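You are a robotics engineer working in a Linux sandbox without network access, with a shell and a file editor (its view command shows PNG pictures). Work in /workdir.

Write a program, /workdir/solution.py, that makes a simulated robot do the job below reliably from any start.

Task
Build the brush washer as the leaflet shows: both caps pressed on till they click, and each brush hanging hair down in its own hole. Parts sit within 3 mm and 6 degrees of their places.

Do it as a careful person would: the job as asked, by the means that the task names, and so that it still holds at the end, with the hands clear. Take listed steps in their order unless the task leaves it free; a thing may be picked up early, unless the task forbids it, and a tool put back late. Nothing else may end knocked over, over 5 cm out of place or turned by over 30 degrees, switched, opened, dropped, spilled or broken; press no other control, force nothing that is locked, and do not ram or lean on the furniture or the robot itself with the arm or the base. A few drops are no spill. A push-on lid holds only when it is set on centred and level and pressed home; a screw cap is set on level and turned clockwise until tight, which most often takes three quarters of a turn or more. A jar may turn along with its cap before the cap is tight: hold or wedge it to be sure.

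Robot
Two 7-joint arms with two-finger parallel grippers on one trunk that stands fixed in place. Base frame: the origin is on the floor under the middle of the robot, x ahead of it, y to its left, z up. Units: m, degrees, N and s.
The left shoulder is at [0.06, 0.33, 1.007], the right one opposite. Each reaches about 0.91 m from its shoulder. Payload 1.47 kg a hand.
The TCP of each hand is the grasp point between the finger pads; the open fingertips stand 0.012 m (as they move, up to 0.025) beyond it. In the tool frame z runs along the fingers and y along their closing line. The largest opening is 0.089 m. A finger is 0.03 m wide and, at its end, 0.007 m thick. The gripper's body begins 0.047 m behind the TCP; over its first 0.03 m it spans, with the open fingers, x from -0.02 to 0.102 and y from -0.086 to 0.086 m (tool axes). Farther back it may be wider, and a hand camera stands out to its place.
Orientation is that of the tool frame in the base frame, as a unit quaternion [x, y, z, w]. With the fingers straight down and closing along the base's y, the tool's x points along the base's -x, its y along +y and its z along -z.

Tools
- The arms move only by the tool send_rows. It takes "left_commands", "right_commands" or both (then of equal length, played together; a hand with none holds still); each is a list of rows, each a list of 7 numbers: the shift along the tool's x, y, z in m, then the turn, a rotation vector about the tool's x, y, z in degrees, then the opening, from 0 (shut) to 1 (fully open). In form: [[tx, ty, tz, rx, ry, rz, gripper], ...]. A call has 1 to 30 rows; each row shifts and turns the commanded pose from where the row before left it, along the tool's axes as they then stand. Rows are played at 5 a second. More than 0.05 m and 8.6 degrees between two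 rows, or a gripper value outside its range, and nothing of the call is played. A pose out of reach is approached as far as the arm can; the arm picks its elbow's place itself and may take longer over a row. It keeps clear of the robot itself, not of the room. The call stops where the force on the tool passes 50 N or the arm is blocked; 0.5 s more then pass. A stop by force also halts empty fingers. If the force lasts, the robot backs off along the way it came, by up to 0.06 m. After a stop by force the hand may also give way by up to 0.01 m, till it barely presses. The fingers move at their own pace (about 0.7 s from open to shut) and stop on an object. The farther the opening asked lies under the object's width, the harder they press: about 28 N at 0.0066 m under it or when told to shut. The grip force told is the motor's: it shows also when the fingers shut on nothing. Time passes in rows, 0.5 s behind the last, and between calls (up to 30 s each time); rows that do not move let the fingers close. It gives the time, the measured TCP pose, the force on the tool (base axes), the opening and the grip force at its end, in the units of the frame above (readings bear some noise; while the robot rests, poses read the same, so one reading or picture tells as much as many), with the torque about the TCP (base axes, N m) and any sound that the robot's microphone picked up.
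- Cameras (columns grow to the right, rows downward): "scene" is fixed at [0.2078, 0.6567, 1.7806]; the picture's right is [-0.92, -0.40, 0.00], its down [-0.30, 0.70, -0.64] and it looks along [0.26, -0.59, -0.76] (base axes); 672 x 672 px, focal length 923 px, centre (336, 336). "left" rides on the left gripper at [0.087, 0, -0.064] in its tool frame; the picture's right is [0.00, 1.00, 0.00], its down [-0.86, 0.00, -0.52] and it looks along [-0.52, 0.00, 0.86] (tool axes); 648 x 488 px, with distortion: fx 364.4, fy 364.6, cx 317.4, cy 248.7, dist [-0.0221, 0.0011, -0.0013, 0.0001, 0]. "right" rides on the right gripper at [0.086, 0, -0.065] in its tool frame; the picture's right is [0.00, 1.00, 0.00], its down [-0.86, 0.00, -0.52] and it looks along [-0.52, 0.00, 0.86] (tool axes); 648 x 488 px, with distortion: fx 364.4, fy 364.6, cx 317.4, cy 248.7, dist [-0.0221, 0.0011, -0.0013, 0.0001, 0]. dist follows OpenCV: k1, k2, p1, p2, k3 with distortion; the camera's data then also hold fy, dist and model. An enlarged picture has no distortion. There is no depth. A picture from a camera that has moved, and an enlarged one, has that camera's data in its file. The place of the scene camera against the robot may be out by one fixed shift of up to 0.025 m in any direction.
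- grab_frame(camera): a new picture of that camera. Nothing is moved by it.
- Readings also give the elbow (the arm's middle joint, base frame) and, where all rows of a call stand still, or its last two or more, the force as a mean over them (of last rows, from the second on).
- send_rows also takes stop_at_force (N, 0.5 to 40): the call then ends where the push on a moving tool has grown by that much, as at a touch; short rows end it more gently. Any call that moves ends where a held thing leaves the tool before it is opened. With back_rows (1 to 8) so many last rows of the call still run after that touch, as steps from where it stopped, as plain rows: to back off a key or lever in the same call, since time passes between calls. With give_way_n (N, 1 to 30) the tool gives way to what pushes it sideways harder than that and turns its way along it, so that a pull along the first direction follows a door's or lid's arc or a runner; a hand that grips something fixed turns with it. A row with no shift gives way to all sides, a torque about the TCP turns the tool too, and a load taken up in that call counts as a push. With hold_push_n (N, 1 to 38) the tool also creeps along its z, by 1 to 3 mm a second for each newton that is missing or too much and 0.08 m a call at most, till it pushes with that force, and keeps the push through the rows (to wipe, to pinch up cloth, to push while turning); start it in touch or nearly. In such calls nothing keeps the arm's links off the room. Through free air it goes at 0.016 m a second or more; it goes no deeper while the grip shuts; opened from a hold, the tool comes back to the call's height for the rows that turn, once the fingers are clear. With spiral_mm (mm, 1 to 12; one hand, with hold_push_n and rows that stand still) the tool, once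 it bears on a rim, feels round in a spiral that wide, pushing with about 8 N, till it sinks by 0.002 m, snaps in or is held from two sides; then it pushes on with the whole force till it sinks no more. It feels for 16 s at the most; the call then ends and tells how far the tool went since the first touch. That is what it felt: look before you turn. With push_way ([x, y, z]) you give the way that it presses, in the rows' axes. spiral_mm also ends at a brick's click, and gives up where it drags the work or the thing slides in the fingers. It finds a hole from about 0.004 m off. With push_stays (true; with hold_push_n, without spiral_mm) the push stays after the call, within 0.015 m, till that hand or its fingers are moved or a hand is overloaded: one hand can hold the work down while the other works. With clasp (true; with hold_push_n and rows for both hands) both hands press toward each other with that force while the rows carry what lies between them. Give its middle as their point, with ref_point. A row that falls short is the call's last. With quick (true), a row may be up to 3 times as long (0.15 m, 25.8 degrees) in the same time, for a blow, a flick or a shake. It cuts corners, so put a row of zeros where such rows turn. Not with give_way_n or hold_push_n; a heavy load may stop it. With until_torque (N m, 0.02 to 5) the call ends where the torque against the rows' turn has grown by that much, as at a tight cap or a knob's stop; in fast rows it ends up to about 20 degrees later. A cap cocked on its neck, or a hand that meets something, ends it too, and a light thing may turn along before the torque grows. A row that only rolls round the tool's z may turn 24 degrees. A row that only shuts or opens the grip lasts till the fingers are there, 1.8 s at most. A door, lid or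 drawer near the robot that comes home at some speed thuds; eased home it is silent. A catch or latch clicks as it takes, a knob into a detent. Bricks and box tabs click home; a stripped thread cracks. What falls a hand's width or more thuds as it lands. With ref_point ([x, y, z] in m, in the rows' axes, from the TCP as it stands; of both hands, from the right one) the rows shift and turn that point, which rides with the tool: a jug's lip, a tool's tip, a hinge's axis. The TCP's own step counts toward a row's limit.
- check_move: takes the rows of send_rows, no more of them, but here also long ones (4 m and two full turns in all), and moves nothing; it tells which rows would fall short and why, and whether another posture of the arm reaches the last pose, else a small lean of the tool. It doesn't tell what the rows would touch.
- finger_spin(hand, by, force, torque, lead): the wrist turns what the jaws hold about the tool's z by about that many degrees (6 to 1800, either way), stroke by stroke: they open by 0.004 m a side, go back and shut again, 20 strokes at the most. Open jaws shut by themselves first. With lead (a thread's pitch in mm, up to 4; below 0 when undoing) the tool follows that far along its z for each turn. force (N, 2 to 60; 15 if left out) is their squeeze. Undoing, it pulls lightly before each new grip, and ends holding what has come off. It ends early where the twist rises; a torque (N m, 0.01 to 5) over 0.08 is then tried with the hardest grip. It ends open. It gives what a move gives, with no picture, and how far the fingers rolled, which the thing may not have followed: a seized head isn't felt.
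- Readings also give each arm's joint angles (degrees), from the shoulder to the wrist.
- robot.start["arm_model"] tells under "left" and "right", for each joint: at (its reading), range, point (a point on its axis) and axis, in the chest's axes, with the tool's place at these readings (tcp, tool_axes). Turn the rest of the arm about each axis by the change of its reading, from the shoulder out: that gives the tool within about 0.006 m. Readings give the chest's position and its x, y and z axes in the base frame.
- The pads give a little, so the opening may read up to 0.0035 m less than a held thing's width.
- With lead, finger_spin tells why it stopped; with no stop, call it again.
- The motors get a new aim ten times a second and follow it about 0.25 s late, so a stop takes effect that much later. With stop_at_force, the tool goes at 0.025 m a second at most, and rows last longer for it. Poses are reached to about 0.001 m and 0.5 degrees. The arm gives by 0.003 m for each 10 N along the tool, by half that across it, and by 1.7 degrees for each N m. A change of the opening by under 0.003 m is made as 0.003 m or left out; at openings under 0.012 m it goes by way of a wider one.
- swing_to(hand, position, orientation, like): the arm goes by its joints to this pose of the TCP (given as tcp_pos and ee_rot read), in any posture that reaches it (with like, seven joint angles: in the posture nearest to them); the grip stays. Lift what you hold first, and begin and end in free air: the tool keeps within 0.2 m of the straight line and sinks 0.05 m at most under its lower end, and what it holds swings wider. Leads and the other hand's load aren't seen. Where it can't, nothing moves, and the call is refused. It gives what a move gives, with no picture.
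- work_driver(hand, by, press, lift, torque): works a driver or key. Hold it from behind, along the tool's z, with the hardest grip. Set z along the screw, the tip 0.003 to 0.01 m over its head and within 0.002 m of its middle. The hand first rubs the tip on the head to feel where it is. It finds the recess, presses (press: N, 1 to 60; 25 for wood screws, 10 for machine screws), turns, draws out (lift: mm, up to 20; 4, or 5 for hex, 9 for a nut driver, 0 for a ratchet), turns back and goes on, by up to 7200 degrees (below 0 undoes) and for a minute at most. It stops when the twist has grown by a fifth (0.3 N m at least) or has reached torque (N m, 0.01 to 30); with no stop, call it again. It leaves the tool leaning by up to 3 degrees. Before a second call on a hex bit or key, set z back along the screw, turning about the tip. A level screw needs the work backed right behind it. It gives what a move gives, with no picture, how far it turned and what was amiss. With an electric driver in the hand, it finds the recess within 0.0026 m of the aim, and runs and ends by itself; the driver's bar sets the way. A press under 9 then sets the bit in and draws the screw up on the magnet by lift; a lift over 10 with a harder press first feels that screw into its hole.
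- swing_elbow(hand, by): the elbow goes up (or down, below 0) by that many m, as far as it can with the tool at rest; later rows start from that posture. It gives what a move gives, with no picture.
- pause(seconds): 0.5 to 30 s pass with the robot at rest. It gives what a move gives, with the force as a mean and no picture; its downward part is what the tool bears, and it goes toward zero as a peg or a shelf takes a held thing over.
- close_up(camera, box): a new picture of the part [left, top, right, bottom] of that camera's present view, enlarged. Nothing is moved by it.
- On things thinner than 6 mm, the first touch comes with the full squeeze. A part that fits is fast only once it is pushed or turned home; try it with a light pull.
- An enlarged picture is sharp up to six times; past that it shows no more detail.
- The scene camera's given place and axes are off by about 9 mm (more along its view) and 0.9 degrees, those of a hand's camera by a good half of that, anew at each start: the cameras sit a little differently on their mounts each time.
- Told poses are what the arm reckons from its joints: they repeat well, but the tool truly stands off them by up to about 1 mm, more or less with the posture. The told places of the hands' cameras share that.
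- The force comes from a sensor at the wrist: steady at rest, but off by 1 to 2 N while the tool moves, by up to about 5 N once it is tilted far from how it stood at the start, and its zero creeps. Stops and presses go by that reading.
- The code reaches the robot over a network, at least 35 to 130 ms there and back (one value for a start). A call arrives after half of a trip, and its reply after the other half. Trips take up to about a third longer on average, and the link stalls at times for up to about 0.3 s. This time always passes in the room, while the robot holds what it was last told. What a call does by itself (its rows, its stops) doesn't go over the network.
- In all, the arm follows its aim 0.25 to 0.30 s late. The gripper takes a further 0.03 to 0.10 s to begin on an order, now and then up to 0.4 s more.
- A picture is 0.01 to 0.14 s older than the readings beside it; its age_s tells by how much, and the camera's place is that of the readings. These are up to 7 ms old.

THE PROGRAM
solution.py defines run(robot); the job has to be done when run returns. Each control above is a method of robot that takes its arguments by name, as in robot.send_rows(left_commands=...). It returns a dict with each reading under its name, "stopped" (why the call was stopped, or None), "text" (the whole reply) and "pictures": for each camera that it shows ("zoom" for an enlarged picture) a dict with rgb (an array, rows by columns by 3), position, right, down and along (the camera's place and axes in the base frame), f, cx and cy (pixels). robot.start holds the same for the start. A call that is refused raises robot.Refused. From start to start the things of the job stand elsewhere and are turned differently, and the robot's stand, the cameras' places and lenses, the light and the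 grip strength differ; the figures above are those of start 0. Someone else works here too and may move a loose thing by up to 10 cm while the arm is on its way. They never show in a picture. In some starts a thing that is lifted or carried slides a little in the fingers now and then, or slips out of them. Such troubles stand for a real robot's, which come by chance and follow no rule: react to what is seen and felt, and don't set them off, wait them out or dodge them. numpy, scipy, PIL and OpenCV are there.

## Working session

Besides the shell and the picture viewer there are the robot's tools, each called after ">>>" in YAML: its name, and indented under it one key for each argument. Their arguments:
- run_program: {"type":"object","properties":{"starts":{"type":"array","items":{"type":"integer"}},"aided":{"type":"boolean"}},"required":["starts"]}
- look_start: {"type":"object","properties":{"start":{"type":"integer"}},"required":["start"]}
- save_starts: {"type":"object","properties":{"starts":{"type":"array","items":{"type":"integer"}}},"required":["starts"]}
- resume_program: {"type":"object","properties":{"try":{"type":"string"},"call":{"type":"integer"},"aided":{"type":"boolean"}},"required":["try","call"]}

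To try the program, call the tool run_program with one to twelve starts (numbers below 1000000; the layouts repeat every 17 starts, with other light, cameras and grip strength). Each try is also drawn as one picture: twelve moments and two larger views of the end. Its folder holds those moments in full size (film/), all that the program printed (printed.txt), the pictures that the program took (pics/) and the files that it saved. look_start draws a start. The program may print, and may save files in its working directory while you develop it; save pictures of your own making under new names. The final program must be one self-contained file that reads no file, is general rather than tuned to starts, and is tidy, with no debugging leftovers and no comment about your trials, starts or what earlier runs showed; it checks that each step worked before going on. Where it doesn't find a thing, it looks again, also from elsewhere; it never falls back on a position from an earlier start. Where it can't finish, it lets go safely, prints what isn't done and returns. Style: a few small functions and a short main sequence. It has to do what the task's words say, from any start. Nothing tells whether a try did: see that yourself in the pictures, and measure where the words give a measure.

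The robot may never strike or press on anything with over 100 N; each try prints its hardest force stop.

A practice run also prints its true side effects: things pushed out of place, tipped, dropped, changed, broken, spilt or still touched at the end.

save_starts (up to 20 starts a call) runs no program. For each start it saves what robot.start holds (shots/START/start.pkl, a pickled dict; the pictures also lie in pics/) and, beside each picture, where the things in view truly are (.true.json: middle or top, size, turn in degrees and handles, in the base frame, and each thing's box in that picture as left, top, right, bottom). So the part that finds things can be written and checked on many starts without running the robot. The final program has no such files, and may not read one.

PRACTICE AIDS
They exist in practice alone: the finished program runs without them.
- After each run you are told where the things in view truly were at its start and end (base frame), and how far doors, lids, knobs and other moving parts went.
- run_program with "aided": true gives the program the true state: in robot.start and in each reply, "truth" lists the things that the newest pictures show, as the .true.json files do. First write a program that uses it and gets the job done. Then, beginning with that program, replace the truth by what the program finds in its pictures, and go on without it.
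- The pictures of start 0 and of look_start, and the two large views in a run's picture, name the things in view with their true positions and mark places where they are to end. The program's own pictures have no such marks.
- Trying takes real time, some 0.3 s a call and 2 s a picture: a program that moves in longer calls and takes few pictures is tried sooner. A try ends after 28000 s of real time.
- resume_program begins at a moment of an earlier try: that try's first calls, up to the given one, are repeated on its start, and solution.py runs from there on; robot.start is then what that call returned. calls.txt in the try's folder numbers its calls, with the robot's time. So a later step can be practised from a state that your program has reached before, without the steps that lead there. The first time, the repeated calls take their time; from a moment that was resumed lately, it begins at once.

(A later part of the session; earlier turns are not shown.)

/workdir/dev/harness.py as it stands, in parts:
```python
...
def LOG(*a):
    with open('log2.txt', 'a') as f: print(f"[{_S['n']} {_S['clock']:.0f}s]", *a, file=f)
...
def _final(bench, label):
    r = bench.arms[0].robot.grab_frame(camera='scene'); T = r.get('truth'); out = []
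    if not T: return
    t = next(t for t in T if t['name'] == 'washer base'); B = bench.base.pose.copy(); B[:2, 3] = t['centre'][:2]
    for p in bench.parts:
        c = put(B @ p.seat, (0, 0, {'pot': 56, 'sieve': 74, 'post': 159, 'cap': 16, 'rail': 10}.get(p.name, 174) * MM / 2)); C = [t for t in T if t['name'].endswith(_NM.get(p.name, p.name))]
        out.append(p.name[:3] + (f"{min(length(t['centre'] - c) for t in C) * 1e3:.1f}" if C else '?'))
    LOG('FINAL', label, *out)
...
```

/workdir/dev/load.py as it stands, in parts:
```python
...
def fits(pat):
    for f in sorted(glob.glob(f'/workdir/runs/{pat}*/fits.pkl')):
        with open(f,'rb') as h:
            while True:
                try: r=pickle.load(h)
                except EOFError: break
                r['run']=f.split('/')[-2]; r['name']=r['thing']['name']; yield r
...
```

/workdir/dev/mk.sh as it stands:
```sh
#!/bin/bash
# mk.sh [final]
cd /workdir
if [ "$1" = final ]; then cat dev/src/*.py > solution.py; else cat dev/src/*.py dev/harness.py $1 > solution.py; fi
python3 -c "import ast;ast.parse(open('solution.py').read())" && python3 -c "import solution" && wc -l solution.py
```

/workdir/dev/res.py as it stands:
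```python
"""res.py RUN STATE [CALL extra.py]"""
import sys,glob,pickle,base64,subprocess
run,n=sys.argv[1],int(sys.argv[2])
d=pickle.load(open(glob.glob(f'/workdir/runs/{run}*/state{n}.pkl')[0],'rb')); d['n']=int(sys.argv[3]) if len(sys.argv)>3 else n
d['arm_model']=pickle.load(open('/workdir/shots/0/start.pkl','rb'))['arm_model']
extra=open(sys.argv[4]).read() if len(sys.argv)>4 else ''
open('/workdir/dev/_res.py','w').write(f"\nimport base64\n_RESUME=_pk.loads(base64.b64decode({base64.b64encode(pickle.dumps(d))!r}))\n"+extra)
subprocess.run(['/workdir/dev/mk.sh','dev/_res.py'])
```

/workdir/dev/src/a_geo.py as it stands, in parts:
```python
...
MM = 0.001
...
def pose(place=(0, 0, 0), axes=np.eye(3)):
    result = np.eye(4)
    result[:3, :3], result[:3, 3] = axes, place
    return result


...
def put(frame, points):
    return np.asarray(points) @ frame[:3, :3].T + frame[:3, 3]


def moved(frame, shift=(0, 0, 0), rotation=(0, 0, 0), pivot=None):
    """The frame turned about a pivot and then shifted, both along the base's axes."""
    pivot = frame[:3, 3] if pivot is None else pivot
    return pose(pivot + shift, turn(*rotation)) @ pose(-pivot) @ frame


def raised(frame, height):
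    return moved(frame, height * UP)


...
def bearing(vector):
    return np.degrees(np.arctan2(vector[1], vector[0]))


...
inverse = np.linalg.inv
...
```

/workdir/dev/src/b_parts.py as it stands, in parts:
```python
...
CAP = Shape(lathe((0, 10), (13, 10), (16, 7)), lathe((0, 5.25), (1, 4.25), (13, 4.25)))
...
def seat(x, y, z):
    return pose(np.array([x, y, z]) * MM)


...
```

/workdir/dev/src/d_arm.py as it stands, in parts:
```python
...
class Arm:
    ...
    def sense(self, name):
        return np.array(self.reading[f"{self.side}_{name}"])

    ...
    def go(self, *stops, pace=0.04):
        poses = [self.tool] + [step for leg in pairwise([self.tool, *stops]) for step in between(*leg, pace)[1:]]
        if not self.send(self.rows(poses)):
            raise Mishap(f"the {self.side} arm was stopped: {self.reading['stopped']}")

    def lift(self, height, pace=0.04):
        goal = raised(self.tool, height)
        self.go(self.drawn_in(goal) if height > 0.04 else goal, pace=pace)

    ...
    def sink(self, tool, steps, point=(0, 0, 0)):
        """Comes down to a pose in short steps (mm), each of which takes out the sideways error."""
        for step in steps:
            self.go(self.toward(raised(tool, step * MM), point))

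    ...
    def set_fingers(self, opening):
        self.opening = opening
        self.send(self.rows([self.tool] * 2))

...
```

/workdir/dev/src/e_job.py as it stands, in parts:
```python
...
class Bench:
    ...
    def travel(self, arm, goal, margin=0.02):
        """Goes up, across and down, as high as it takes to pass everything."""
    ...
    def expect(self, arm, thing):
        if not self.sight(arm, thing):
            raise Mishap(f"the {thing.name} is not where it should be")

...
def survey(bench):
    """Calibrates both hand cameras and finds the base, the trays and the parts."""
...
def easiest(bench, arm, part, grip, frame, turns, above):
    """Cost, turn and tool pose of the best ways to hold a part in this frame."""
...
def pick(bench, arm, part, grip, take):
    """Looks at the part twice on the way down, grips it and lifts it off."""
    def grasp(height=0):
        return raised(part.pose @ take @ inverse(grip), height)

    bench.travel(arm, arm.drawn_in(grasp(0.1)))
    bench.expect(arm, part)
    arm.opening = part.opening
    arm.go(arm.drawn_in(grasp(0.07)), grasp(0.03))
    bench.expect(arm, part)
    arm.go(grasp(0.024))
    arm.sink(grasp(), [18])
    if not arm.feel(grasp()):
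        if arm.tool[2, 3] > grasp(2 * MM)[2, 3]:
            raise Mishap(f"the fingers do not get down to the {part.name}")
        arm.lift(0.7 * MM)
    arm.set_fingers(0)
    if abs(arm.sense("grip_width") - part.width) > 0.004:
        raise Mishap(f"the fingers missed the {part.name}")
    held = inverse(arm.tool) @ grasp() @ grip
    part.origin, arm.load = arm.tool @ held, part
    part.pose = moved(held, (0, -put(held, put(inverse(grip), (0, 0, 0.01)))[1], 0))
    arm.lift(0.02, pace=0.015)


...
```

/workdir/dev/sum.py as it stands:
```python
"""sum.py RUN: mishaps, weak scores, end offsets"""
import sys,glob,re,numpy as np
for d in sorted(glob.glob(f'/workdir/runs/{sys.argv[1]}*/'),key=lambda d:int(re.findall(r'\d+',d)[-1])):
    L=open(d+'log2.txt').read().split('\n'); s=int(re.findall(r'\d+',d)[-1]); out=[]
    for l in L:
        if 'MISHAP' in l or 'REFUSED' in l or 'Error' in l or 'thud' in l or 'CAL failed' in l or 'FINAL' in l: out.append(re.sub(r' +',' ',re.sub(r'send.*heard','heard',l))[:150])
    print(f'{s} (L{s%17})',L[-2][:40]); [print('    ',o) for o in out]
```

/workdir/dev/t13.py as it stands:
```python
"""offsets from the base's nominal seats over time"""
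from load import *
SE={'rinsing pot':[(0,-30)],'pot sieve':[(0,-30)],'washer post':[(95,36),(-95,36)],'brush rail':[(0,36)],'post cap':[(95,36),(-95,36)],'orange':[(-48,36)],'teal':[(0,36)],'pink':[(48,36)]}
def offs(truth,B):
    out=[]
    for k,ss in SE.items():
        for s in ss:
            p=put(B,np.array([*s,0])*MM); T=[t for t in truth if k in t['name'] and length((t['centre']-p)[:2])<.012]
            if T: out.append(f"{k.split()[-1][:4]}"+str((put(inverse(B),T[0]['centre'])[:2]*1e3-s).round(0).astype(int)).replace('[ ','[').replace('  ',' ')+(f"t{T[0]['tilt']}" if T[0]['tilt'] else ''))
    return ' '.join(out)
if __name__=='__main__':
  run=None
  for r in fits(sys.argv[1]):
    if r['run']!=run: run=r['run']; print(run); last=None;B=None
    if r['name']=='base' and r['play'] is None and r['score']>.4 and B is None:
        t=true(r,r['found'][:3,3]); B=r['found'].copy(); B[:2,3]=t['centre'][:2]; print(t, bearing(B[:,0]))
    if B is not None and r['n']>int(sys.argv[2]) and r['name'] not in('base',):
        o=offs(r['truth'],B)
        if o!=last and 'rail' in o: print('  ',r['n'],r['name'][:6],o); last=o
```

```bash
cd /workdir; python3 dev/sum.py 025; cd dev; python3 t13.py 025_start119 150 | cut -c1-220; python3 t13.py 025_start114 150 | cut -c1-220
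```

```text
112 (L10) [555 568s] END real 717 cpu 76
     [174 217s] MISHAP the post slipped out of the fingers
     [220 264s] MISHAP the post is not where it should be
     [338 375s] MISHAP the post is not where it should be
     [403 435s] MISHAP no hand can reach the post
     [479 502s] MISHAP no hand can reach the post
     [555 568s] MISHAP no hand can reach the post
     [555 568s] MISHAP the post could not be put on
113 (L11) [557 721s] END real 918 cpu 62
     [111 127s] MISHAP the pot is not where it should be
     [462 579s] FINAL before pot0.1 sie1.0 pos0.6 pos0.6 rai0.1 cap1.1 cap0.2 ora1.4 tea1.5 pin0.9
     [523 679s] FINAL after pot0.1 sie1.0 pos0.6 pos0.6 rai0.1 cap1.1 cap0.3 ora1.5 tea1.5 pin1.9
     [553 715s] MISHAP not every part is seen in its place
114 (L12) [594 779s] END real 996 cpu 62
     [324 388s] MISHAP the cap is not where it should be
     [471 597s] FINAL before pot0.3 sie0.3 pos3.3 pos1.5 rai2.5 cap4.5 cap1.5 ora3.1 tea3.0 pin4.9
     [560 740s] FINAL after pot0.3 sie0.3 pos1.4 pos0.9 rai3.1 cap2.3 cap1.9 ora4.3 tea3.0 pin3.7
     [590 773s] MISHAP not every part is seen in its place
115 (L13) [490 628s] END real 816 cpu 56
     [97 120s] MISHAP the pot is not where it should be
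     [447 571s] FINAL before pot1.0 sie0.5 pos0.7 pos0.9 rai0.3 cap0.5 cap1.0 ora1.8 tea1.5 pin1.9
     [456 589s] FINAL after pot0.9 sie0.5 pos0.8 pos1.0 rai0.3 cap0.6 cap1.2 ora1.7 tea1.5 pin2.0
     [486 622s] MISHAP not every part is seen in its place
116 (L14) [575 763s] END real 1012 cpu 59
     [452 575s] FINAL before pot0.4 sie1.8 pos0.8 pos0.5 rai2.5 cap2.7 cap1.5 ora0.8 tea2.6 pin3.1
     [541 721s] FINAL after pot0.4 sie1.4 pos1.3 pos1.9 rai2.3 cap0.9 cap2.8 ora1.4 tea2.3 pin2.3
     [571 757s] MISHAP not every part is seen in its place
117 (L15) [582 736s] END real 952 cpu 61
     [150 162s] MISHAP the sieve is not where it should be
     [473 575s] FINAL before pot1.6 sie2.4 pos0.9 pos2.0 rai2.2 cap1.7 cap3.3 ora2.5 tea2.5 pin2.0
     [548 697s] FINAL after pot1.8 sie2.6 pos0.8 pos1.3 rai1.2 cap0.6 cap2.1 ora0.4 tea0.2 pin0.4
     [578 730s] MISHAP not every part is seen in its place
118 (L16) [546 704s] END real 908 cpu 58
     [440 548s] FINAL before pot0.4 sie1.0 pos1.0 pos1.2 rai0.2 cap1.6 cap2.0 ora1.8 tea1.2 pin1.2
     [515 665s] FINAL after pot0.4 sie1.0 pos0.9 pos1.1 rai0.2 cap2.2 cap2.0 ora2.4 tea1.2 pin1.2
119 (L0) [554 764s] END real 987 cpu 59
     [431 572s] FINAL before pot0.1 sie1.5 pos1.5 pos2.9 rai4.5 cap2.3 cap5.1 ora4.0 tea3.5 pin4.8
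     [520 721s] FINAL after pot0.4 sie1.2 pos2.3 pos1.0 rai3.1 cap3.2 cap1.9 ora3.2 tea2.1 pin4.4
     [550 758s] MISHAP not every part is seen in its place
120 (L1) [573 752s] END real 994 cpu 60
     [449 569s] FINAL before pot0.5 sie1.2 pos1.9 pos0.8 rai3.5 cap4.0 cap1.2 ora2.0 tea3.5 pin5.0
     [539 714s] FINAL after pot0.3 sie1.7 pos1.3 pos2.7 rai2.9 cap1.5 cap3.7 ora3.4 tea3.9 pin2.8
     [569 746s] MISHAP not every part is seen in its place
121 (L2) [653 797s] END real 1073 cpu 79
     [157 178s] MISHAP the sieve is not where it should be
     [351 422s] heard: thud stops so far: 1, the hardest at 84 N stopped in row 2 (right hand): the force on the tool passed its limit at 84 N (the reading
     [351 422s] MISHAP the right arm was stopped: stopped in row 2 (right hand): the force on the tool passed its limit at 84 N (the readings are from afte
     [409 497s] MISHAP the post is not in its place
     [468 568s] MISHAP the post is not in its place
     [521 633s] MISHAP the post is not in its place
     [576 700s] MISHAP the post is not in its place
     [642 779s] MISHAP the post is not in its place
     [653 797s] MISHAP the cap could not be put on
122 (L3) [494 682s] END real 863 cpu 55
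     [439 591s] FINAL before pot1.0 sie1.0 pos1.3 pos1.6 rai1.0 cap1.2 cap2.4 ora0.9 tea2.0 pin1.4
     [463 641s] FINAL after pot1.2 sie1.2 pos0.7 pos1.1 rai1.3 cap0.5 cap2.0 ora0.5 tea1.7 pin0.9
123 (L4) [570 740s] END real 961 cpu 57
     [446 556s] FINAL before pot0.8 sie0.2 pos1.1 pos1.2 rai2.3 cap2.0 cap2.5 ora2.7 tea2.0 pin1.2
     [536 702s] FINAL after pot1.1 sie0.1 pos1.4 pos0.8 rai1.7 cap2.3 cap1.5 ora1.3 tea2.3 pin0.4
     [566 735s] MISHAP not every part is seen in its place
025_start119
{'name': 'washer base', 'centre': [0.623, -0.052, 0.774], 'size': [0.24, 0.136, 0.028], 'yaw': -91.0, 'tilt': 0, 'foot_top_z': [0.76, 0.788]} -91.1389369094854
   249 rail pot[0 0] siev[1 -1] post[-1 -2]t1 post[0 -1]t1 rail[0 -2]t1
   279 cap pot[0 0] siev[1 -1] post[-1 -2]t1 post[-1 -1]t1 rail[0 -2]t1 cap[-1 -3]t1
   299 cap pot[0 0] siev[1 -1] post[0 -2]t1 post[0 -1]t1 rail[0 -2]t1 cap[0 -3]t1
   324 cap pot[0 0] siev[1 -1] post[-1 -1]t1 post[0 -1]t1 rail[-1 -2]t1 cap[-1 -3]t1 cap[0 -2]t1
   344 orange pot[0 0] siev[1 -1] post[0 -2]t1 post[-1 -1]t1 rail[-1 -3]t1 cap[0 -3]t1 cap[-1 -3]t1
   369 orange pot[0 0] siev[1 -1] post[-1 -1]t1 post[-1 -1]t2 rail[-2 -3]t1 cap[-2 -3]t1 cap[-2 -3]t2 oran[-1 -2]t1
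   399 teal b pot[0 0] siev[1 -1] post[-1 -2]t1 post[-1 -1]t1 rail[-1 -3]t1 cap[-1 -3]t1 cap[-2 -3]t1 oran[-1 -2]t1 teal[-3 -1]t1
   429 pink b pot[0 0] siev[1 -1] post[-1 -1]t1 post[-1 -1]t2 rail[-3 -3]t1 cap[-2 -2]t1 cap[-2 -3]t2 oran[-1 -3]t1 teal[-3 -1]t1 pink[-4 -3]t1
   445 cap pot[0 0] siev[1 -1] post[-1 -1]t1 post[-1 -1]t1 rail[-2 -3]t1 cap[-2 -2]t1 cap[-2 -3]t1 oran[-1 -3]t1 teal[-3 -1]t1 pink[-4 -3]t1
   456 cap pot[0 0] siev[1 -1] post[-1 -1]t1 post[-1 -1]t1 rail[-2 -3]t1 cap[-2 -3]t1 cap[-1 -3]t1 oran[-1 -3]t1 teal[-3 -1]t1 pink[-3 -3]t1
   467 cap pot[0 0] siev[1 -1] post[-1 -1]t1 post[-1 -1]t1 rail[-2 -3]t1 cap[-2 -2]t1 cap[-2 -3]t1 oran[-1 -3]t1 teal[-3 -1]t1 pink[-3 -3]t1
   478 cap pot[0 0] siev[1 -1] post[-1 -1]t1 post[-1 -1]t1 rail[-2 -3]t1 cap[-2 -2]t1 cap[-1 -3]t1 oran[-1 -3]t1 teal[-3 -1]t1 pink[-3 -3]t1
   500 cap pot[0 0] siev[1 -1] post[-1 -2]t1 post[0 -1]t1 rail[-1 -3]t1 cap[-1 -3]t1 cap[0 -3]t1 oran[0 -3]t1 teal[-2 -2]t1 pink[-2 -4]t1
   511 cap pot[0 0] siev[1 -1] post[-1 -2]t1 post[0 -1]t1 rail[-1 -3]t1 cap[-1 -3]t1 cap[0 -3]t1 oran[1 -3]t1 teal[-1 -2]t1 pink[-2 -4]t1
   523 pot pot[0 0] siev[1 -1] post[-1 -2]t1 post[0 -1]t1 rail[-1 -3]t1 cap[-1 -3]t1 cap[0 -2]t1 oran[1 -3]t1 teal[-1 -2]t1 pink[-2 -4]t1
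025_start114
{'name': 'washer base', 'centre': [0.626, -0.142, 0.774], 'size': [0.24, 0.136, 0.028], 'yaw': -89.0, 'tilt': 0, 'foot_top_z': [0.76, 0.788]} -88.59175216797613
   271 rail pot[0 0] siev[0 0] post[0 -1]t1 post[0 -1]t1 rail[0 -1]t1
   301 cap pot[0 0] siev[0 0] post[0 -1]t1 post[0 -1]t1 rail[0 -2]t1 cap[0 -2]t1
   363 cap pot[0 0] siev[0 0] post[0 -1]t1 post[0 -1]t1 rail[0 -2]t1 cap[0 -2]t1 cap[1 -3]t1
   383 orange pot[0 0] siev[0 0] post[0 -1]t1 post[0 -1]t1 rail[0 -2]t1 cap[0 -2]t1 cap[1 -2]t1
   408 orange pot[0 0] siev[0 0] post[0 -1]t1 post[0 -1]t1 rail[1 -3]t1 cap[0 -2]t1 cap[1 -2]t1 oran[2 -4]t1
   438 teal b pot[0 0] siev[0 0] post[0 -1]t1 post[0 -1]t1 rail[1 -3]t1 cap[1 -2]t1 cap[1 -2]t1 oran[2 -4]t1 teal[0 -3]t1
   468 pink b pot[0 0] siev[0 0] post[0 -1]t1 post[0 -1]t1 rail[1 -2]t1 cap[1 -2]t1 cap[1 -2]t1 oran[2 -3]t1 teal[0 -3]t1 pink[2 -3]t1
   485 cap pot[0 0] siev[0 0] post[0 -1]t1 post[0 -1]t1 rail[1 -2]t1 cap[0 -2]t1 cap[1 -2]t1 oran[2 -4]t1 teal[0 -3]t1 pink[2 -3]t1
   496 cap pot[0 0] siev[0 0] post[0 -1]t1 post[0 -1]t1 rail[1 -2]t1 cap[0 -2]t1 cap[1 -2]t1 oran[2 -3]t1 teal[0 -3]t1 pink[2 -3]t1
   507 cap pot[0 0] siev[0 0] post[0 -1]t1 post[0 -1]t1 rail[1 -3]t1 cap[0 -2]t1 cap[1 -2]t1 oran[2 -4]t1 teal[0 -3]t1 pink[2 -3]t1
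   518 cap pot[0 0] siev[0 0] post[0 -1]t1 post[0 -1]t1 rail[1 -2]t1 cap[0 -2]t1 cap[1 -2]t1 oran[2 -4]t1 teal[0 -3]t1 pink[2 -3]t1
   529 cap pot[0 0] siev[0 0] post[0 -1]t1 post[0 -1]t1 rail[1 -3]t1 cap[0 -2]t1 cap[1 -2]t1 oran[2 -4]t1 teal[0 -3]t1 pink[2 -3]t1
   540 cap pot[0 0] siev[0 0] post[0 -1]t1 post[0 -1]t1 rail[1 -2]t1 cap[0 -2]t1 cap[1 -2]t1 oran[2 -3]t1 teal[0 -3]t1 pink[2 -3]t1
   551 cap pot[0 0] siev[0 0] post[0 -1]t1 post[0 -1]t1 rail[1 -3]t1 cap[0 -2]t1 cap[1 -2]t1 oran[2 -4]t1 teal[0 -3]t1 pink[2 -3]t1
```

View /workdir/start0/pics/000_scene.png

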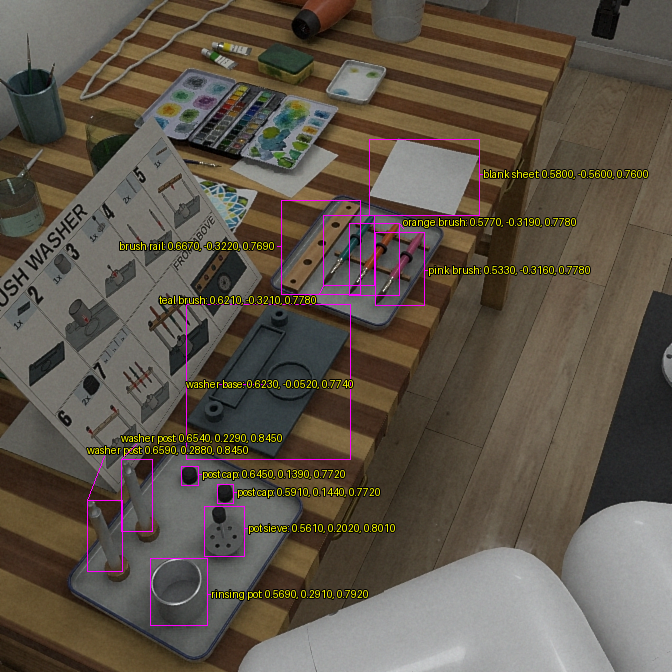

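```bash
cd /workdir; cat > dev/e8.py <<'EOF'
def _run0(robot):
    bench = Bench(robot); survey(bench)
    caps = [p for p in bench.parts if p.shape is CAP]
    def off(cap): return (inverse(bench.base.pose) @ cap.pose - cap.seat)[:2, 3] * 1e3
    cap = caps[0]
    g = cap.grips[1]
    ways = [(cost, arm, tool) for arm in bench.arms for cost, _, tool in easiest(bench, arm, cap, g, cap.pose, cap.symmetry, 0.06)]
    _, arm, tool = min(ways, key=itemgetter(0))
    rel = tool[:3, 3] - cap.pose[:3, 3]
    LOG('XX head', bearing(tool[:3, 1]) + 90, arm.side)
    arm.set_fingers(cap.opening)
    bench.travel(arm, raised(tool, 0.04))
    bench.expect(arm, cap); LOG('XX start', off(cap))
    for target in ((0, 0), (0, 0), (0, 1), (0, 2), (0, 4), (0, 0), (2, 0), (-2, 0), (0, 0)):
        tool = pose(cap.pose[:3, 3] + rel, tool[:3, :3])
        arm.sink(tool, (14, 6, 1))
        arm.set_fingers(0)
        LOG('XX gripped', arm.sense('force'), (arm.tool - tool)[:3, 3] * 1e3)
        goal = pose(put(bench.base.pose, cap.seat[:3, 3] + np.r_[target, 0] * MM) + rel, tool[:3, :3])
        for _ in range(3):
            arm.go(moved(arm.tool, (goal - arm.tool)[:3, 3] * (1, 1, 0)))
            LOG('XX moved', arm.sense('force'), (arm.tool - goal)[:3, 3] * 1e3)
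        arm.set_fingers(cap.opening)
        arm.lift(0.03)
        bench.expect(arm, cap); LOG('XX target', target, 'got', off(cap))
        _final(bench, '')
EOF
python3 dev/res.py 025_start119 431 431 dev/e8.py
```

```text
Traceback (most recent call last):
  File "/workdir/dev/res.py", line 4, in <module>
    d=pickle.load(open(glob.glob(f'/workdir/runs/{run}*/state{n}.pkl')[0],'rb')); d['n']=int(sys.argv[3]) if len(sys.argv)>3 else n
                       ~~~~~~~~~~~~~~~~~~~~~~~~~~~~~~~~~~~~~~~~~~~~~~~^^^
IndexError: list index out of range
```

>>> resume_program:
  try: "025_start119"
  call: 431
  aided: true

```text
start 119: the program ran to its end; ended at 582 s after 14 calls; force stops 0; side effects: none; picture: runs/027_start119/film.png
truly, at the start (base frame, m): washer base middle [0.623, -0.052, 0.774], turned -91.0 degrees; rinsing pot middle [0.569, 0.291, 0.792], turned -95.0 degrees; pot sieve middle [0.561, 0.202, 0.801], turned -95.0 degrees; washer post middle [0.659, 0.288, 0.845], turned -95.0 degrees; washer post middle [0.654, 0.229, 0.845], turned -95.0 degrees; brush rail middle [0.667, -0.322, 0.769], turned -93.0 degrees; orange brush middle [0.577, -0.319, 0.778], turned -3.0 degrees; teal brush middle [0.621, -0.321, 0.778], turned -3.0 degrees; pink brush middle [0.533, -0.316, 0.778], turned -3.0 degrees; post cap middle [0.645, 0.139, 0.772], turned -95.0 degrees; post cap middle [0.591, 0.144, 0.772], turned -95.0 degrees; hanging part tray middle [0.601, -0.318, 0.768], turned -93.0 degrees
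truly, at the end (base frame, m): washer base middle [0.623, -0.052, 0.774], turned -91.0 degrees; rinsing pot middle [0.593, -0.051, 0.8], turned -106.0 degrees; pot sieve middle [0.592, -0.052, 0.813], turned -91.0 degrees; washer post middle [0.656, -0.147, 0.853], turned -110.0 degrees; washer post middle [0.66, 0.043, 0.853], turned -96.0 degrees; brush rail middle [0.656, -0.05, 0.918], turned -91.0 degrees; orange brush middle [0.657, -0.004, 0.9], turned 13.0 degrees; teal brush middle [0.658, -0.05, 0.9], turned -7.0 degrees; pink brush middle [0.655, -0.097, 0.9], turned -7.0 degrees; post cap middle [0.658, 0.044, 0.931], turned -91.0 degrees; post cap middle [0.655, -0.146, 0.931], turned -105.0 degrees; blank sheet middle [0.58, -0.56, 0.76], its own corners [[0.499, -0.483, 0.761], [0.511, -0.648, 0.761], [0.66, -0.637, 0.761], [0.649, -0.473, 0.761]], 100% lying open; hanging part tray middle [0.604, -0.318, 0.768], turned -93.0 degrees; washer part tray middle [0.598, 0.224, 0.77], turned -95.0 degrees
truly, parts that move: brush drawer slides from 0 (shut) to 300 (open) mm: 0 at the start, 0 to 0 on the way, 0 at the end; mixing flap turns from 0 (shut) to 180 (open) degrees: 180 at the start, 180 to 180 on the way, 180 at the end
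```

```bash
cd /workdir; ls runs/025_start119/state* runs/025_start114/state* runs/025_start112/state* | xargs -n1 basename | tr '\n' ' '
```

```text
state101.pkl state130.pkl state161.pkl state118.pkl state147.pkl state178.pkl state207.pkl state236.pkl state272.pkl state317.pkl state379.pkl state409.pkl state439.pkl state470.pkl state125.pkl state155.pkl state185.pkl state214.pkl state250.pkl state295.pkl state340.pkl state370.pkl state400.pkl state430.pkl state96.pkl 
```

```bash
cd /workdir; python3 dev/res.py 025_start119 430 430 dev/e8.py; tail -5 runs/025_start119/calls.txt | cut -c1-150; sed -n 428,433p runs/025_start119/calls.txt | cut -c1-150
```

```text
1217 solution.py
550 758.0 s close_up
551 759.3 s send_rows
552 760.2 s send_rows
553 761.0 s send_rows
554 764.0 s send_rows
428 567.2 s pause
429 567.4 s close_up
430 572.0 s send_rows
431 572.1 s grab_frame
432 575.8 s send_rows
433 576.9 s pause
```

>>> resume_program:
  try: "025_start119"
  call: 430
  aided: true

```text
start 119: the program ran to its end; ended at 670 s after 115 calls; force stops 0; side effects: none; picture: runs/028_start119/film.png
truly, at the start (base frame, m): washer base middle [0.623, -0.052, 0.774], turned -91.0 degrees; rinsing pot middle [0.569, 0.291, 0.792], turned -95.0 degrees; pot sieve middle [0.561, 0.202, 0.801], turned -95.0 degrees; washer post middle [0.659, 0.288, 0.845], turned -95.0 degrees; washer post middle [0.654, 0.229, 0.845], turned -95.0 degrees; brush rail middle [0.667, -0.322, 0.769], turned -93.0 degrees; orange brush middle [0.577, -0.319, 0.778], turned -3.0 degrees; teal brush middle [0.621, -0.321, 0.778], turned -3.0 degrees; pink brush middle [0.533, -0.316, 0.778], turned -3.0 degrees; post cap middle [0.645, 0.139, 0.772], turned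 -95.0 degrees; post cap middle [0.591, 0.144, 0.772], turned -95.0 degrees; hanging part tray middle [0.601, -0.318, 0.768], turned -93.0 degrees
truly, at the end (base frame, m): washer base middle [0.623, -0.052, 0.774], turned -91.0 degrees; rinsing pot middle [0.593, -0.051, 0.8], turned -106.0 degrees; pot sieve middle [0.592, -0.052, 0.813], turned -91.0 degrees; washer post middle [0.656, -0.147, 0.853], turned -109.0 degrees; washer post middle [0.66, 0.042, 0.853], turned -96.0 degrees; brush rail middle [0.656, -0.052, 0.918], turned -91.0 degrees; orange brush middle [0.657, -0.005, 0.9], turned 13.0 degrees; teal brush middle [0.658, -0.053, 0.9], turned -8.0 degrees; pink brush middle [0.654, -0.101, 0.9], turned -8.0 degrees; post cap middle [0.654, -0.147, 0.931], turned -105.0 degrees; washer leaflet middle [0.818, -0.012, 0.893], turned -89.0 degrees; hanging part tray middle [0.604, -0.318, 0.768], turned -93.0 degrees; flower painting middle [0.893, -0.32, 0.761], its own corners [[0.814, -0.238, 0.762], [0.825, -0.407, 0.763], [0.97, -0.4, 0.762], [0.964, -0.235, 0.762]], 100% lying open; brush drawer middle [0.646, 0.04, 0.648], slid to 0.0 (shut 0.0, open 0.3); kneaded eraser middle [1.014, -0.142, 0.766]; washer part tray middle [0.598, 0.224, 0.77], turned -95.0 degrees
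truly, parts that move: brush drawer slides from 0 (shut) to 300 (open) mm: 0 at the start, 0 to 0 on the way, 0 at the end; mixing flap turns from 0 (shut) to 180 (open) degrees: 180 at the start, 180 to 180 on the way, 180 at the end
```

```bash
cd /workdir; d=$(ls -d runs/* | tail -1); grep -E "XX|FINAL|MISHAP|Error" $d/log2.txt | cut -c1-170
```

```text
[433 0s] XX head 15.870067613428688 right
[437 580s] XX start [-1.3 -2.5]
[441 584s] XX gripped [ 0.1 -0.1  0. ] [ 0.2 -0.1  0.9]
[442 585s] XX moved [-0.5  0.5  0.2] [-0.5  0.2  0.9]
[443 586s] XX moved [-0.9  0.5  0. ] [ 0.2 -0.1  1.1]
[444 587s] XX moved [-0.4  0.7  0.1] [ 0.2 -0.2  1.1]
[448 590s] XX target (0, 0) got [-1.3 -2.6]
[449 590s] FINAL  pot0.3 sie1.7 pos1.9 pos3.5 rai3.2 cap2.5 cap187.5 ora3.4 tea3.7 pin4.0
[453 594s] XX gripped [ 0.1  0.  -0.1] [0.1 0.3 1.2]
[454 595s] XX moved [-0.7  0.8  0.1] [-0.3 -0.2  1.3]
[455 596s] XX moved [-0.7  0.8  0. ] [-0.2 -0.4  1.3]
[456 597s] XX moved [-0.9  0.7  1.9] [-0.2 -0.1  1.3]
[460 600s] XX target (0, 0) got [-1.7 -2.4]
[461 600s] FINAL  pot0.3 sie1.6 pos1.8 pos3.4 rai3.2 cap2.4 cap187.6 ora3.0 tea2.7 pin4.0
[465 604s] XX gripped [ 0.1 -0.4  0.2] [-0.1 -0.2  1.3]
[466 605s] XX moved [-0.9  0.7  0.1] [-0.5  0.1  1. ]
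[467 606s] XX moved [-0.7  0.9  0.3] [ 0.3 -0.1  1.4]
[468 607s] XX moved [-1.   0.7  0.3] [ 0.3 -0.1  1.4]
[472 610s] XX target (0, 1) got [-1.2 -2.6]
[473 610s] FINAL  pot0.3 sie1.7 pos1.9 pos3.5 rai3.9 cap2.5 cap187.5 ora3.4 tea2.7 pin3.1
[477 614s] XX gripped [ 0.  -0.2  0.4] [ 0.9 -0.4  1.5]
[478 615s] XX moved [-0.9  0.2  0.5] [-0.4  0.3  1.5]
[479 616s] XX moved [-0.9  0.6  0.3] [-0.2  0.2  1.5]
[480 617s] XX moved [-1.   0.4  0. ] [0.6 0.1 1.8]
[484 620s] XX target (0, 2) got [-1.  -2.6]
[485 620s] FINAL  pot0.3 sie1.6 pos1.9 pos3.4 rai3.9 cap2.4 cap187.6 ora4.3 tea2.7 pin4.0
[489 624s] XX gripped [ 0.1 -0.2  0.1] [ 0.  -0.1  1.2]
[490 625s] XX moved [-1.   0.1  0.9] [-0.4  0.3  1.3]
[491 626s] XX moved [-0.7  1.   0.5] [-0.2 -0.7  1.2]
[492 627s] XX moved [-1.   0.2  0.4] [-0.   0.1  1.2]
[496 630s] XX target (0, 4) got [-1.4 -2.6]
[497 630s] FINAL  pot0.3 sie1.6 pos1.9 pos3.5 rai3.9 cap2.5 cap187.5 ora4.1 tea2.7 pin3.1
[501 634s] XX gripped [ 0.1 -0.3  0. ] [-0.4  0.   0.3]
[502 635s] XX moved [-1.1  0.2  0.3] [0.3 0.6 0.5]
[503 636s] XX moved [-0.4  0.8  0. ] [-0.1  0.   0.7]
[504 637s] XX moved [-0.7  1.1  0.4] [ 0.6 -0.3  0.4]
[508 640s] XX target (0, 0) got [-0.8 -2.9]
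[509 640s] FINAL  pot0.3 sie1.6 pos1.8 pos3.4 rai3.9 cap2.4 cap187.6 ora4.0 tea1.8 pin3.1
[513 644s] XX gripped [0.1 0.2 1.8] [-0.1 -0.7  1.6]
[514 645s] XX moved [-0.5  0.9  2.9] [-0.6  1.   1.8]
[515 646s] XX moved [-0.8  0.9  2.7] [0.6 0.3 2.1]
[516 647s] XX moved [-0.1  1.4  2.1] [-0.2 -0.7  1.8]
[520 650s] XX target (2, 0) got [-1.  -2.7]
[521 650s] FINAL  pot0.3 sie1.6 pos1.8 pos3.4 rai3.3 cap2.4 cap187.6 ora4.0 tea1.8 pin2.4
[525 654s] XX gripped [ 0.1 -0.1  0.3] [0.3 0.6 1.1]
[526 655s] XX moved [-0.7 -0.1  1. ] [-0.3 -0.   1.2]
[527 656s] XX moved [-1.1 -0.2  0.3] [-0.4 -0.   1.2]
[528 656s] XX moved [-0.9  0.   0.2] [ 0.4 -0.4  1.2]
[532 660s] XX target (-2, 0) got [-1.  -2.9]
[533 660s] FINAL  pot0.3 sie1.7 pos1.9 pos3.5 rai3.9 cap2.5 cap187.5 ora4.1 tea1.8 pin2.4
[537 664s] XX gripped [ 0.  -0.2 -0.2] [ 0.2 -0.9  1.2]
[538 665s] XX moved [-0.6 -0.3  0.1] [-0.7  0.6  1.2]
[539 666s] XX moved [-0.8 -0.1  0.1] [0.1 0.3 1.3]
[540 666s] XX moved [-0.8  0.4  0. ] [ 0.5 -0.7  1.3]
[544 670s] XX target (0, 0) got [-0.2 -3.1]
[545 670s] FINAL  pot0.3 sie1.6 pos1.8 pos3.1 rai3.3 cap1.7 cap188.6 ora4.0 tea1.1 pin3.0
```

```bash
cd /workdir/dev; cat > t16.py <<'EOF'
"""per run: cap/post offsets by sight over time (own frame)"""
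import sys,glob,re,numpy as np
from load import *
for d in sorted(glob.glob(f'/workdir/runs/{sys.argv[1]}*/')):
    print(d.split('/')[-2]); B=None; out={1:[],-1:[]}
    for r in fits(d.split('/')[-2]):
        if r['name']=='base' and r['score']>.28 and r['play'] is None: B=r['found']
        if B is None or not r['built'] or r['score']<.28 or r['name'] not in('post','cap'): continue
        top=put(inverse(B)@r['found'],(0,0,.15 if r['name']=='post' else 0))*1e3
        s=int(np.sign(top[0])); out[s].append(f"{r['name'][0]}{top[0]-95*s:+.1f},{top[1]-36:+.1f}")
    for s in out: print('  ',' '.join(out[s][:11]))
EOF
python3 t16.py 024; python3 t16.py 025
```

```text
024_start100
   p-3.0,-1.5 p-3.0,+0.6 p+0.0,+1.3 c+0.4,+0.6
   p-0.6,-2.7 p-0.9,-2.8 p-0.9,-2.4 c-0.5,-2.6
024_start101
   p-1.1,+1.2 p-1.7,-1.0 p-2.1,-0.6 c-1.3,-0.0
   p+0.7,+1.0 p-0.4,+1.3 p-1.2,+1.6 c-0.5,+1.6
024_start102
   p-1.6,-1.7
   p-1.7,+0.6
024_start103
   p-0.0,-0.3 p+0.0,-0.2 p-0.6,-1.6 c+0.3,-0.8
   p-2.0,+1.1 p-2.4,+1.5 p+0.4,+2.0 c+0.5,+1.6
024_start104
   p-1.8,+1.6 p-3.5,+0.4 p-2.5,+1.1 c-1.6,+1.8
   p+0.3,+1.6 p-1.9,+2.1 p-2.6,-2.9 c-2.6,-3.5
024_start105
   p-0.6,+0.3 p-0.5,+1.3 p+1.2,-0.6 c+1.2,-0.8
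   p+2.3,-1.0 p+2.4,-0.8 p-0.2,-0.4 c+0.5,-0.2
024_start106
   p+1.7,+1.3 p+0.6,+4.4 p-0.1,+3.3 c-0.3,+4.5
   p-1.5,-2.6 p-2.8,-0.6 p+0.5,-0.4 c+0.2,-0.3
024_start107
   p-2.1,+0.4 p-2.9,+0.7 p-1.1,+0.6 c-0.2,+0.1
   p-0.8,-2.4 p-1.6,-1.1 p-0.1,+0.3 c-0.0,+0.4
024_start108
   p-2.7,+0.5 p-2.5,-0.2 p+0.6,+0.1 c+0.4,-0.3
   p+2.2,-1.4 p+1.7,-2.1 p+1.7,-0.1 c+1.6,-0.2
024_start109
   p-0.7,-3.1 p-1.3,-3.6 p-0.2,-3.9 c+1.0,-0.4
   p+0.5,-2.5 p-0.2,-2.7 p+1.3,-2.3 c+1.0,-2.7
024_start110
   p-1.9,-1.6 p-2.4,-1.3 p-2.0,-1.7 c-1.3,-1.0
   p-0.5,-2.9 p-1.6,-3.0 p-0.7,-2.6 c-0.7,-1.8
024_start111
   p+1.6,-1.8 p+1.7,+2.7 p+0.5,-0.8 c+0.7,-0.6
   p-1.4,-1.9 p-1.7,+0.4 p+1.2,-3.0 c+0.2,-2.9
025_start112
   
   
025_start113
   p+1.9,-1.1 p+2.2,-0.5 p+2.2,-0.5 c+1.1,-0.9 c+1.0,-0.7 c+1.5,-0.8 c+1.6,-0.8 c+1.6,-0.7 c+1.6,-0.8 c+2.2,-0.3
   p-2.9,+0.2 p-3.1,+0.8 p+0.7,-0.3 c+0.4,-0.4 c+0.2,-0.1 c+0.6,-0.4 c+0.6,-0.4 c+0.7,-0.4 c+0.6,-0.4 c+0.7,+0.2
025_start114
   p+0.4,-2.8 p+1.4,-1.9 p-0.3,-3.0 c-0.1,-4.1 c-0.2,-3.0 c+0.0,-2.7 c-0.0,-2.8 c-0.1,-2.7 c-0.3,-2.7 p-0.1,-3.4 c-0.4,-2.1
   p-0.2,-2.8 p+0.4,-1.9 p+0.7,-2.7 c+0.7,-3.2 c+0.3,-3.4 c+0.3,-2.7 c+0.5,-2.7 c+1.0,-2.8 c+0.8,-2.8 c+0.5,-2.3
025_start115
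   p+2.8,-1.1 p+3.5,-0.8 p-0.6,-0.8 c-0.2,-0.5 c+0.2,-0.7 c-0.5,-0.6 c-0.8,-0.0
   p-2.0,-1.3 p-2.0,-1.0 p+0.4,-0.2 c+0.7,-0.3 c+0.5,-0.3 c-0.1,-0.4 c-0.6,-0.2
025_start116
   p-0.8,+1.6 p+0.2,+1.9 p-0.9,+1.5 c-0.3,+2.1 c-0.5,+1.6 c-1.1,+1.9 c-0.8,+1.9 c-1.0,+1.8 c-0.2,+1.9 p-1.7,+1.2 c-1.2,+3.0
   p+2.7,+0.3 p+3.0,+0.5 p+0.4,-0.0 c-0.0,+1.9 c-0.8,+0.0 c-0.2,+2.3 c-0.2,+2.3 c-0.2,+2.3 c-0.4,+2.3 c-0.6,+2.9
025_start117
   p-2.2,-0.1 p-1.7,+0.9 p-0.1,+0.1 c+0.2,-0.2 c-0.3,-0.6 c-1.8,+0.4 c-2.0,+0.5 c-0.6,-0.1 c-0.8,-0.0 p-0.9,-0.4 c-0.3,+0.4
   p-0.6,-2.7 p-0.8,-1.8 p-0.7,-2.1 c-0.8,-2.9 c-0.6,-2.6 c-2.6,-1.5 c-1.4,-1.4 c-1.4,-1.6 c-1.3,-1.4 c-0.9,-2.0
025_start118
   p+1.4,-2.0 p+2.1,-1.0 p+1.0,-1.7 c+0.6,-0.5 c+0.3,-0.5 c+0.5,-0.7 c+1.2,-1.5 c+0.3,-0.6 c+1.0,-1.4 p+1.3,-0.8 c+1.3,-0.7
   p-0.8,+1.5 p-0.6,+2.6 p-0.4,+1.7 c+0.1,+1.8 c-0.1,+1.8 c-0.3,+1.6 c-0.1,+2.0 c-0.2,+1.8 c-0.2,+1.9 p-0.8,+0.7 c+0.1,+2.4
025_start119
   p-1.5,-2.1 p-1.0,-2.2 p+0.3,-3.3 c-0.3,-3.1 c-0.3,-3.0 c-1.4,-2.2 c-0.9,-2.6 c-1.1,-2.5 c-0.0,-3.3 c-0.0,-2.6
   p+1.6,-2.1 p+1.3,-2.3 p+0.6,-2.7 c+0.3,-3.1 c+0.5,-3.0 c-1.4,-3.7 c-1.2,-3.5 c-0.8,-3.4 c+0.8,-3.2 c+0.8,-2.3
025_start120
   p+1.2,-1.9 p+2.2,-0.9 p+0.6,-2.3 c-0.1,-2.9 c-0.2,-2.7 c+0.1,-2.7 c-0.1,-3.2 c-0.5,-3.2 c-0.6,-2.9 p-0.6,-2.8 c-0.8,-2.5
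   p+3.2,+0.3 p+3.0,+1.5 p+1.0,-2.7 c+0.6,-3.3 c+0.5,-3.2 c+0.8,-2.9 c-0.7,-2.9 c+0.7,-2.9 c-0.2,-3.0 c-0.0,-2.4
025_start121
   p+1.1,-1.9 p+2.0,-1.5 p+0.8,-1.8 c+0.5,-2.5 c+0.5,-2.5
   p-2.7,-1.0 p-3.2,-0.5 p-2.9,-6.9 p-3.1,-6.2
025_start122
   p+1.9,+1.9 p+2.4,+2.0 p-0.2,-0.1 c+0.0,-0.2 c-0.0,-0.2 c-0.1,-0.4 c-0.2,-0.4 p+0.3,-1.1 c-0.2,+0.3
   p-2.0,-0.1 p-2.2,+0.0 p+0.0,-0.3 c-0.2,-0.3 c-0.2,-0.6 c-1.3,-0.3 c-1.1,-0.2 p+0.3,-1.7 c-1.4,+0.7
025_start123
   p-1.6,-2.0 p-1.3,-1.5 p-1.8,-2.5 c-2.2,-2.3 c-2.1,-2.4 c-2.4,+0.0 c-2.5,-0.4 c-3.7,+0.5 c-2.7,-0.4 p-2.2,-0.9 c-2.8,+0.2
   p-2.0,-2.7 p-2.2,-2.1 p-3.4,-0.1 c-2.0,+0.2 c-2.8,-0.0 c-2.2,+0.2 c-2.1,+0.2 c-2.1,+0.2 c-2.0,+0.2 c-1.5,+0.1
```

```bash
cd /workdir; cat > dev/e8.py <<'EOF'
def _tr(bench, label):
    T = bench.arms[0].robot.grab_frame(camera='scene')['truth'] + bench.arms[0].robot.grab_frame(camera='right')['truth']; B = inverse(bench.base.pose); out = {}
    for t in T:
        if t['name'] in ('washer post', 'post cap', 'brush rail', 'washer base'):
            p = put(B, t['centre']) * 1e3; out[t['name'][-4:] + '-0+'[int(round(p[0] / 95)) + 1]] = f"{p[0] - 95 * round(p[0] / 95):+.1f},{p[1] - 36:+.1f},{p[2]:.0f}t{t['tilt']}"
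    LOG('XX', label, *[k + ' ' + v for k, v in sorted(out.items())])
def _run0(robot):
    bench = Bench(robot); survey(bench)
    caps = [p for p in bench.parts if p.shape is CAP]
    def off(cap): return (inverse(bench.base.pose) @ cap.pose - cap.seat)[:2, 3] * 1e3
    cap = caps[0]
    g = cap.grips[1]
    ways = [(cost, arm, tool) for arm in bench.arms for cost, _, tool in easiest(bench, arm, cap, g, cap.pose, cap.symmetry, 0.06)]
    _, arm, tool = min(ways, key=itemgetter(0))
    rel = tool[:3, 3] - cap.pose[:3, 3]
    arm.set_fingers(cap.opening)
    bench.travel(arm, raised(tool, 0.04))
    bench.expect(arm, cap); LOG('XX start', off(cap))
    for target in ((0, 3), (0, 7), (0, 0)):
        tool = pose(cap.pose[:3, 3] + rel, tool[:3, :3])
        arm.sink(tool, (14, 6, 1))
        arm.set_fingers(0)
        LOG('XX gripped', arm.sense('force'), arm.sense('grip_width') * 1e3); _tr(bench, 'grip')
        goal = pose(put(bench.base.pose, cap.seat[:3, 3] + np.r_[target, 0] * MM) + rel, tool[:3, :3])
        for _ in range(2):
            arm.go(moved(arm.tool, (goal - arm.tool)[:3, 3] * (1, 1, 0)))
        arm.reading = robot.pause(seconds=1)
        LOG('XX moved', arm.sense('force'), (arm.tool - goal)[:3, 3] * 1e3); _tr(bench, 'moved')
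        arm.set_fingers(cap.opening); _tr(bench, 'open')
        arm.lift(0.03); _tr(bench, 'lifted')
        bench.expect(arm, cap); LOG('XX target', target, 'got', off(cap))
EOF
python3 dev/res.py 025_start119 430 430 dev/e8.py
```

```text
1222 solution.py
```

>>> resume_program:
  try: "025_start119"
  call: 430
  aided: true

```text
start 119: the program ran to its end; ended at 616 s after 64 calls; force stops 0; side effects: none; picture: runs/029_start119/film.png
truly, at the start (base frame, m): washer base middle [0.623, -0.052, 0.774], turned -91.0 degrees; rinsing pot middle [0.569, 0.291, 0.792], turned -95.0 degrees; pot sieve middle [0.561, 0.202, 0.801], turned -95.0 degrees; washer post middle [0.659, 0.288, 0.845], turned -95.0 degrees; washer post middle [0.654, 0.229, 0.845], turned -95.0 degrees; brush rail middle [0.667, -0.322, 0.769], turned -93.0 degrees; orange brush middle [0.577, -0.319, 0.778], turned -3.0 degrees; teal brush middle [0.621, -0.321, 0.778], turned -3.0 degrees; pink brush middle [0.533, -0.316, 0.778], turned -3.0 degrees; post cap middle [0.645, 0.139, 0.772], turned -95.0 degrees; post cap middle [0.591, 0.144, 0.772], turned -95.0 degrees; hanging part tray middle [0.601, -0.318, 0.768], turned -93.0 degrees
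truly, at the end (base frame, m): washer base middle [0.623, -0.052, 0.774], turned -91.0 degrees; rinsing pot middle [0.593, -0.051, 0.8], turned -106.0 degrees; pot sieve middle [0.592, -0.052, 0.813], turned -91.0 degrees; washer post middle [0.656, -0.147, 0.853], turned -110.0 degrees; washer post middle [0.66, 0.043, 0.853], turned -96.0 degrees; brush rail middle [0.656, -0.051, 0.918], turned -91.0 degrees; orange brush middle [0.658, -0.004, 0.9], turned 13.0 degrees; teal brush middle [0.658, -0.05, 0.9], turned -8.0 degrees; pink brush middle [0.655, -0.098, 0.9], turned -7.0 degrees; post cap middle [0.655, -0.146, 0.931], turned -105.0 degrees; washer leaflet middle [0.818, -0.012, 0.893], turned -89.0 degrees; hanging part tray middle [0.604, -0.318, 0.768], turned -93.0 degrees; flower painting middle [0.893, -0.32, 0.761], its own corners [[0.814, -0.238, 0.762], [0.825, -0.407, 0.763], [0.97, -0.4, 0.762], [0.964, -0.235, 0.762]], 100% lying open; brush drawer middle [0.646, 0.04, 0.648], slid to 0.0 (shut 0.0, open 0.3); kneaded eraser middle [1.014, -0.142, 0.766]; washer part tray middle [0.598, 0.224, 0.77], turned -95.0 degrees
truly, parts that move: brush drawer slides from 0 (shut) to 300 (open) mm: 0 at the start, 0 to 0 on the way, 0 at the end
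```

```bash
cd /workdir; d=$(ls -d runs/* | tail -1); grep -E "XX|FINAL|MISHAP|Error" $d/log2.txt | cut -c1-210
```

```text
[437 580s] XX start [-1.2 -2.4]
[441 584s] XX gripped [ 0.2 -0.1  0.2] 19.8
[443 584s] XX grip  cap+ -0.2,-3.2,171t1 base0 +2.2,-39.1,14t0 post+ +0.8,-2.2,93t1 post- +0.8,-6.2,93t2 rail0 -1.1,-6.2,158t1
[446 588s] XX moved [-0.5  0.7  0.4] [ 0.5 -0.4  1.1]
[448 588s] XX moved  cap+ +0.6,+1.8,171t1 base0 +2.2,-39.1,14t0 post+ +0.7,-0.2,94t1 post- +0.7,-5.2,93t0 rail0 +0.7,-2.2,158t0
[451 589s] XX open  cap+ -0.2,-3.2,171t1 base0 +2.2,-39.1,14t0 post+ +0.8,-2.2,93t1 post- +0.8,-6.2,93t1 rail0 -0.1,-6.2,158t1
[454 590s] XX lifted  cap+ -0.2,-3.2,171t1 base0 +2.2,-39.1,14t0 post+ +0.8,-2.2,93t1 post- +0.8,-6.2,93t1 rail0 -0.1,-6.2,158t1
[456 592s] XX target (0, 3) got [-0.9 -2.9]
[460 596s] XX gripped [ 0.  -0.1  0. ] 19.8
[462 596s] XX grip  cap+ -0.1,-3.5,171t1 base0 +2.3,-39.5,14t0 post+ +0.8,-2.5,93t1 post- +0.8,-6.6,93t1 rail0 -0.1,-6.6,158t1
[465 599s] XX moved [-0.8  0.9  0.3] [-0.5 -0.4  1.3]
[467 599s] XX moved  cap+ +0.5,+5.5,172t3 base0 +2.3,-39.5,14t0 post+ +0.7,+1.5,94t3 post- +1.8,-5.6,94t0 rail0 +0.7,-0.5,158t1
[470 601s] XX open  cap+ -0.1,-4.5,171t1 base0 +2.3,-39.5,14t0 post+ +0.8,-2.5,93t1 post- +0.8,-6.6,93t1 rail0 -0.1,-6.6,158t1
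[473 603s] XX lifted  cap+ -0.1,-4.5,171t1 base0 +2.3,-39.5,14t0 post+ +0.8,-2.5,93t1 post- +0.8,-6.6,93t1 rail0 -0.1,-6.6,158t1
[475 604s] XX target (0, 7) got [-0.7 -3.1]
[479 608s] XX gripped [ 0.  -0.1  0.1] 19.8
[481 608s] XX grip  cap+ -0.1,-4.1,171t1 base0 +2.3,-39.0,14t0 post+ +0.8,-2.0,93t1 post- +0.8,-6.1,93t1 rail0 -0.1,-6.1,158t1
[484 612s] XX moved [-0.7  0.   0.3] [0.1 0.4 1.4]
[486 612s] XX moved  cap+ -0.2,-1.1,171t1 base0 +2.3,-39.0,14t0 post+ +0.8,-1.1,93t1 post- +0.8,-6.1,93t1 rail0 -0.1,-5.1,158t1
[489 613s] XX open  cap+ -0.1,-3.1,171t1 base0 +2.3,-39.0,14t0 post+ +0.8,-2.0,93t1 post- +0.8,-6.1,93t1 rail0 -0.1,-6.1,158t1
[492 614s] XX lifted  cap+ -0.1,-3.1,171t1 base0 +2.3,-39.0,14t0 post+ +0.8,-2.0,93t1 post- +0.8,-6.1,93t1 rail0 -0.1,-6.1,158t1
[494 616s] XX target (0, 0) got [-1.4 -2.5]
```

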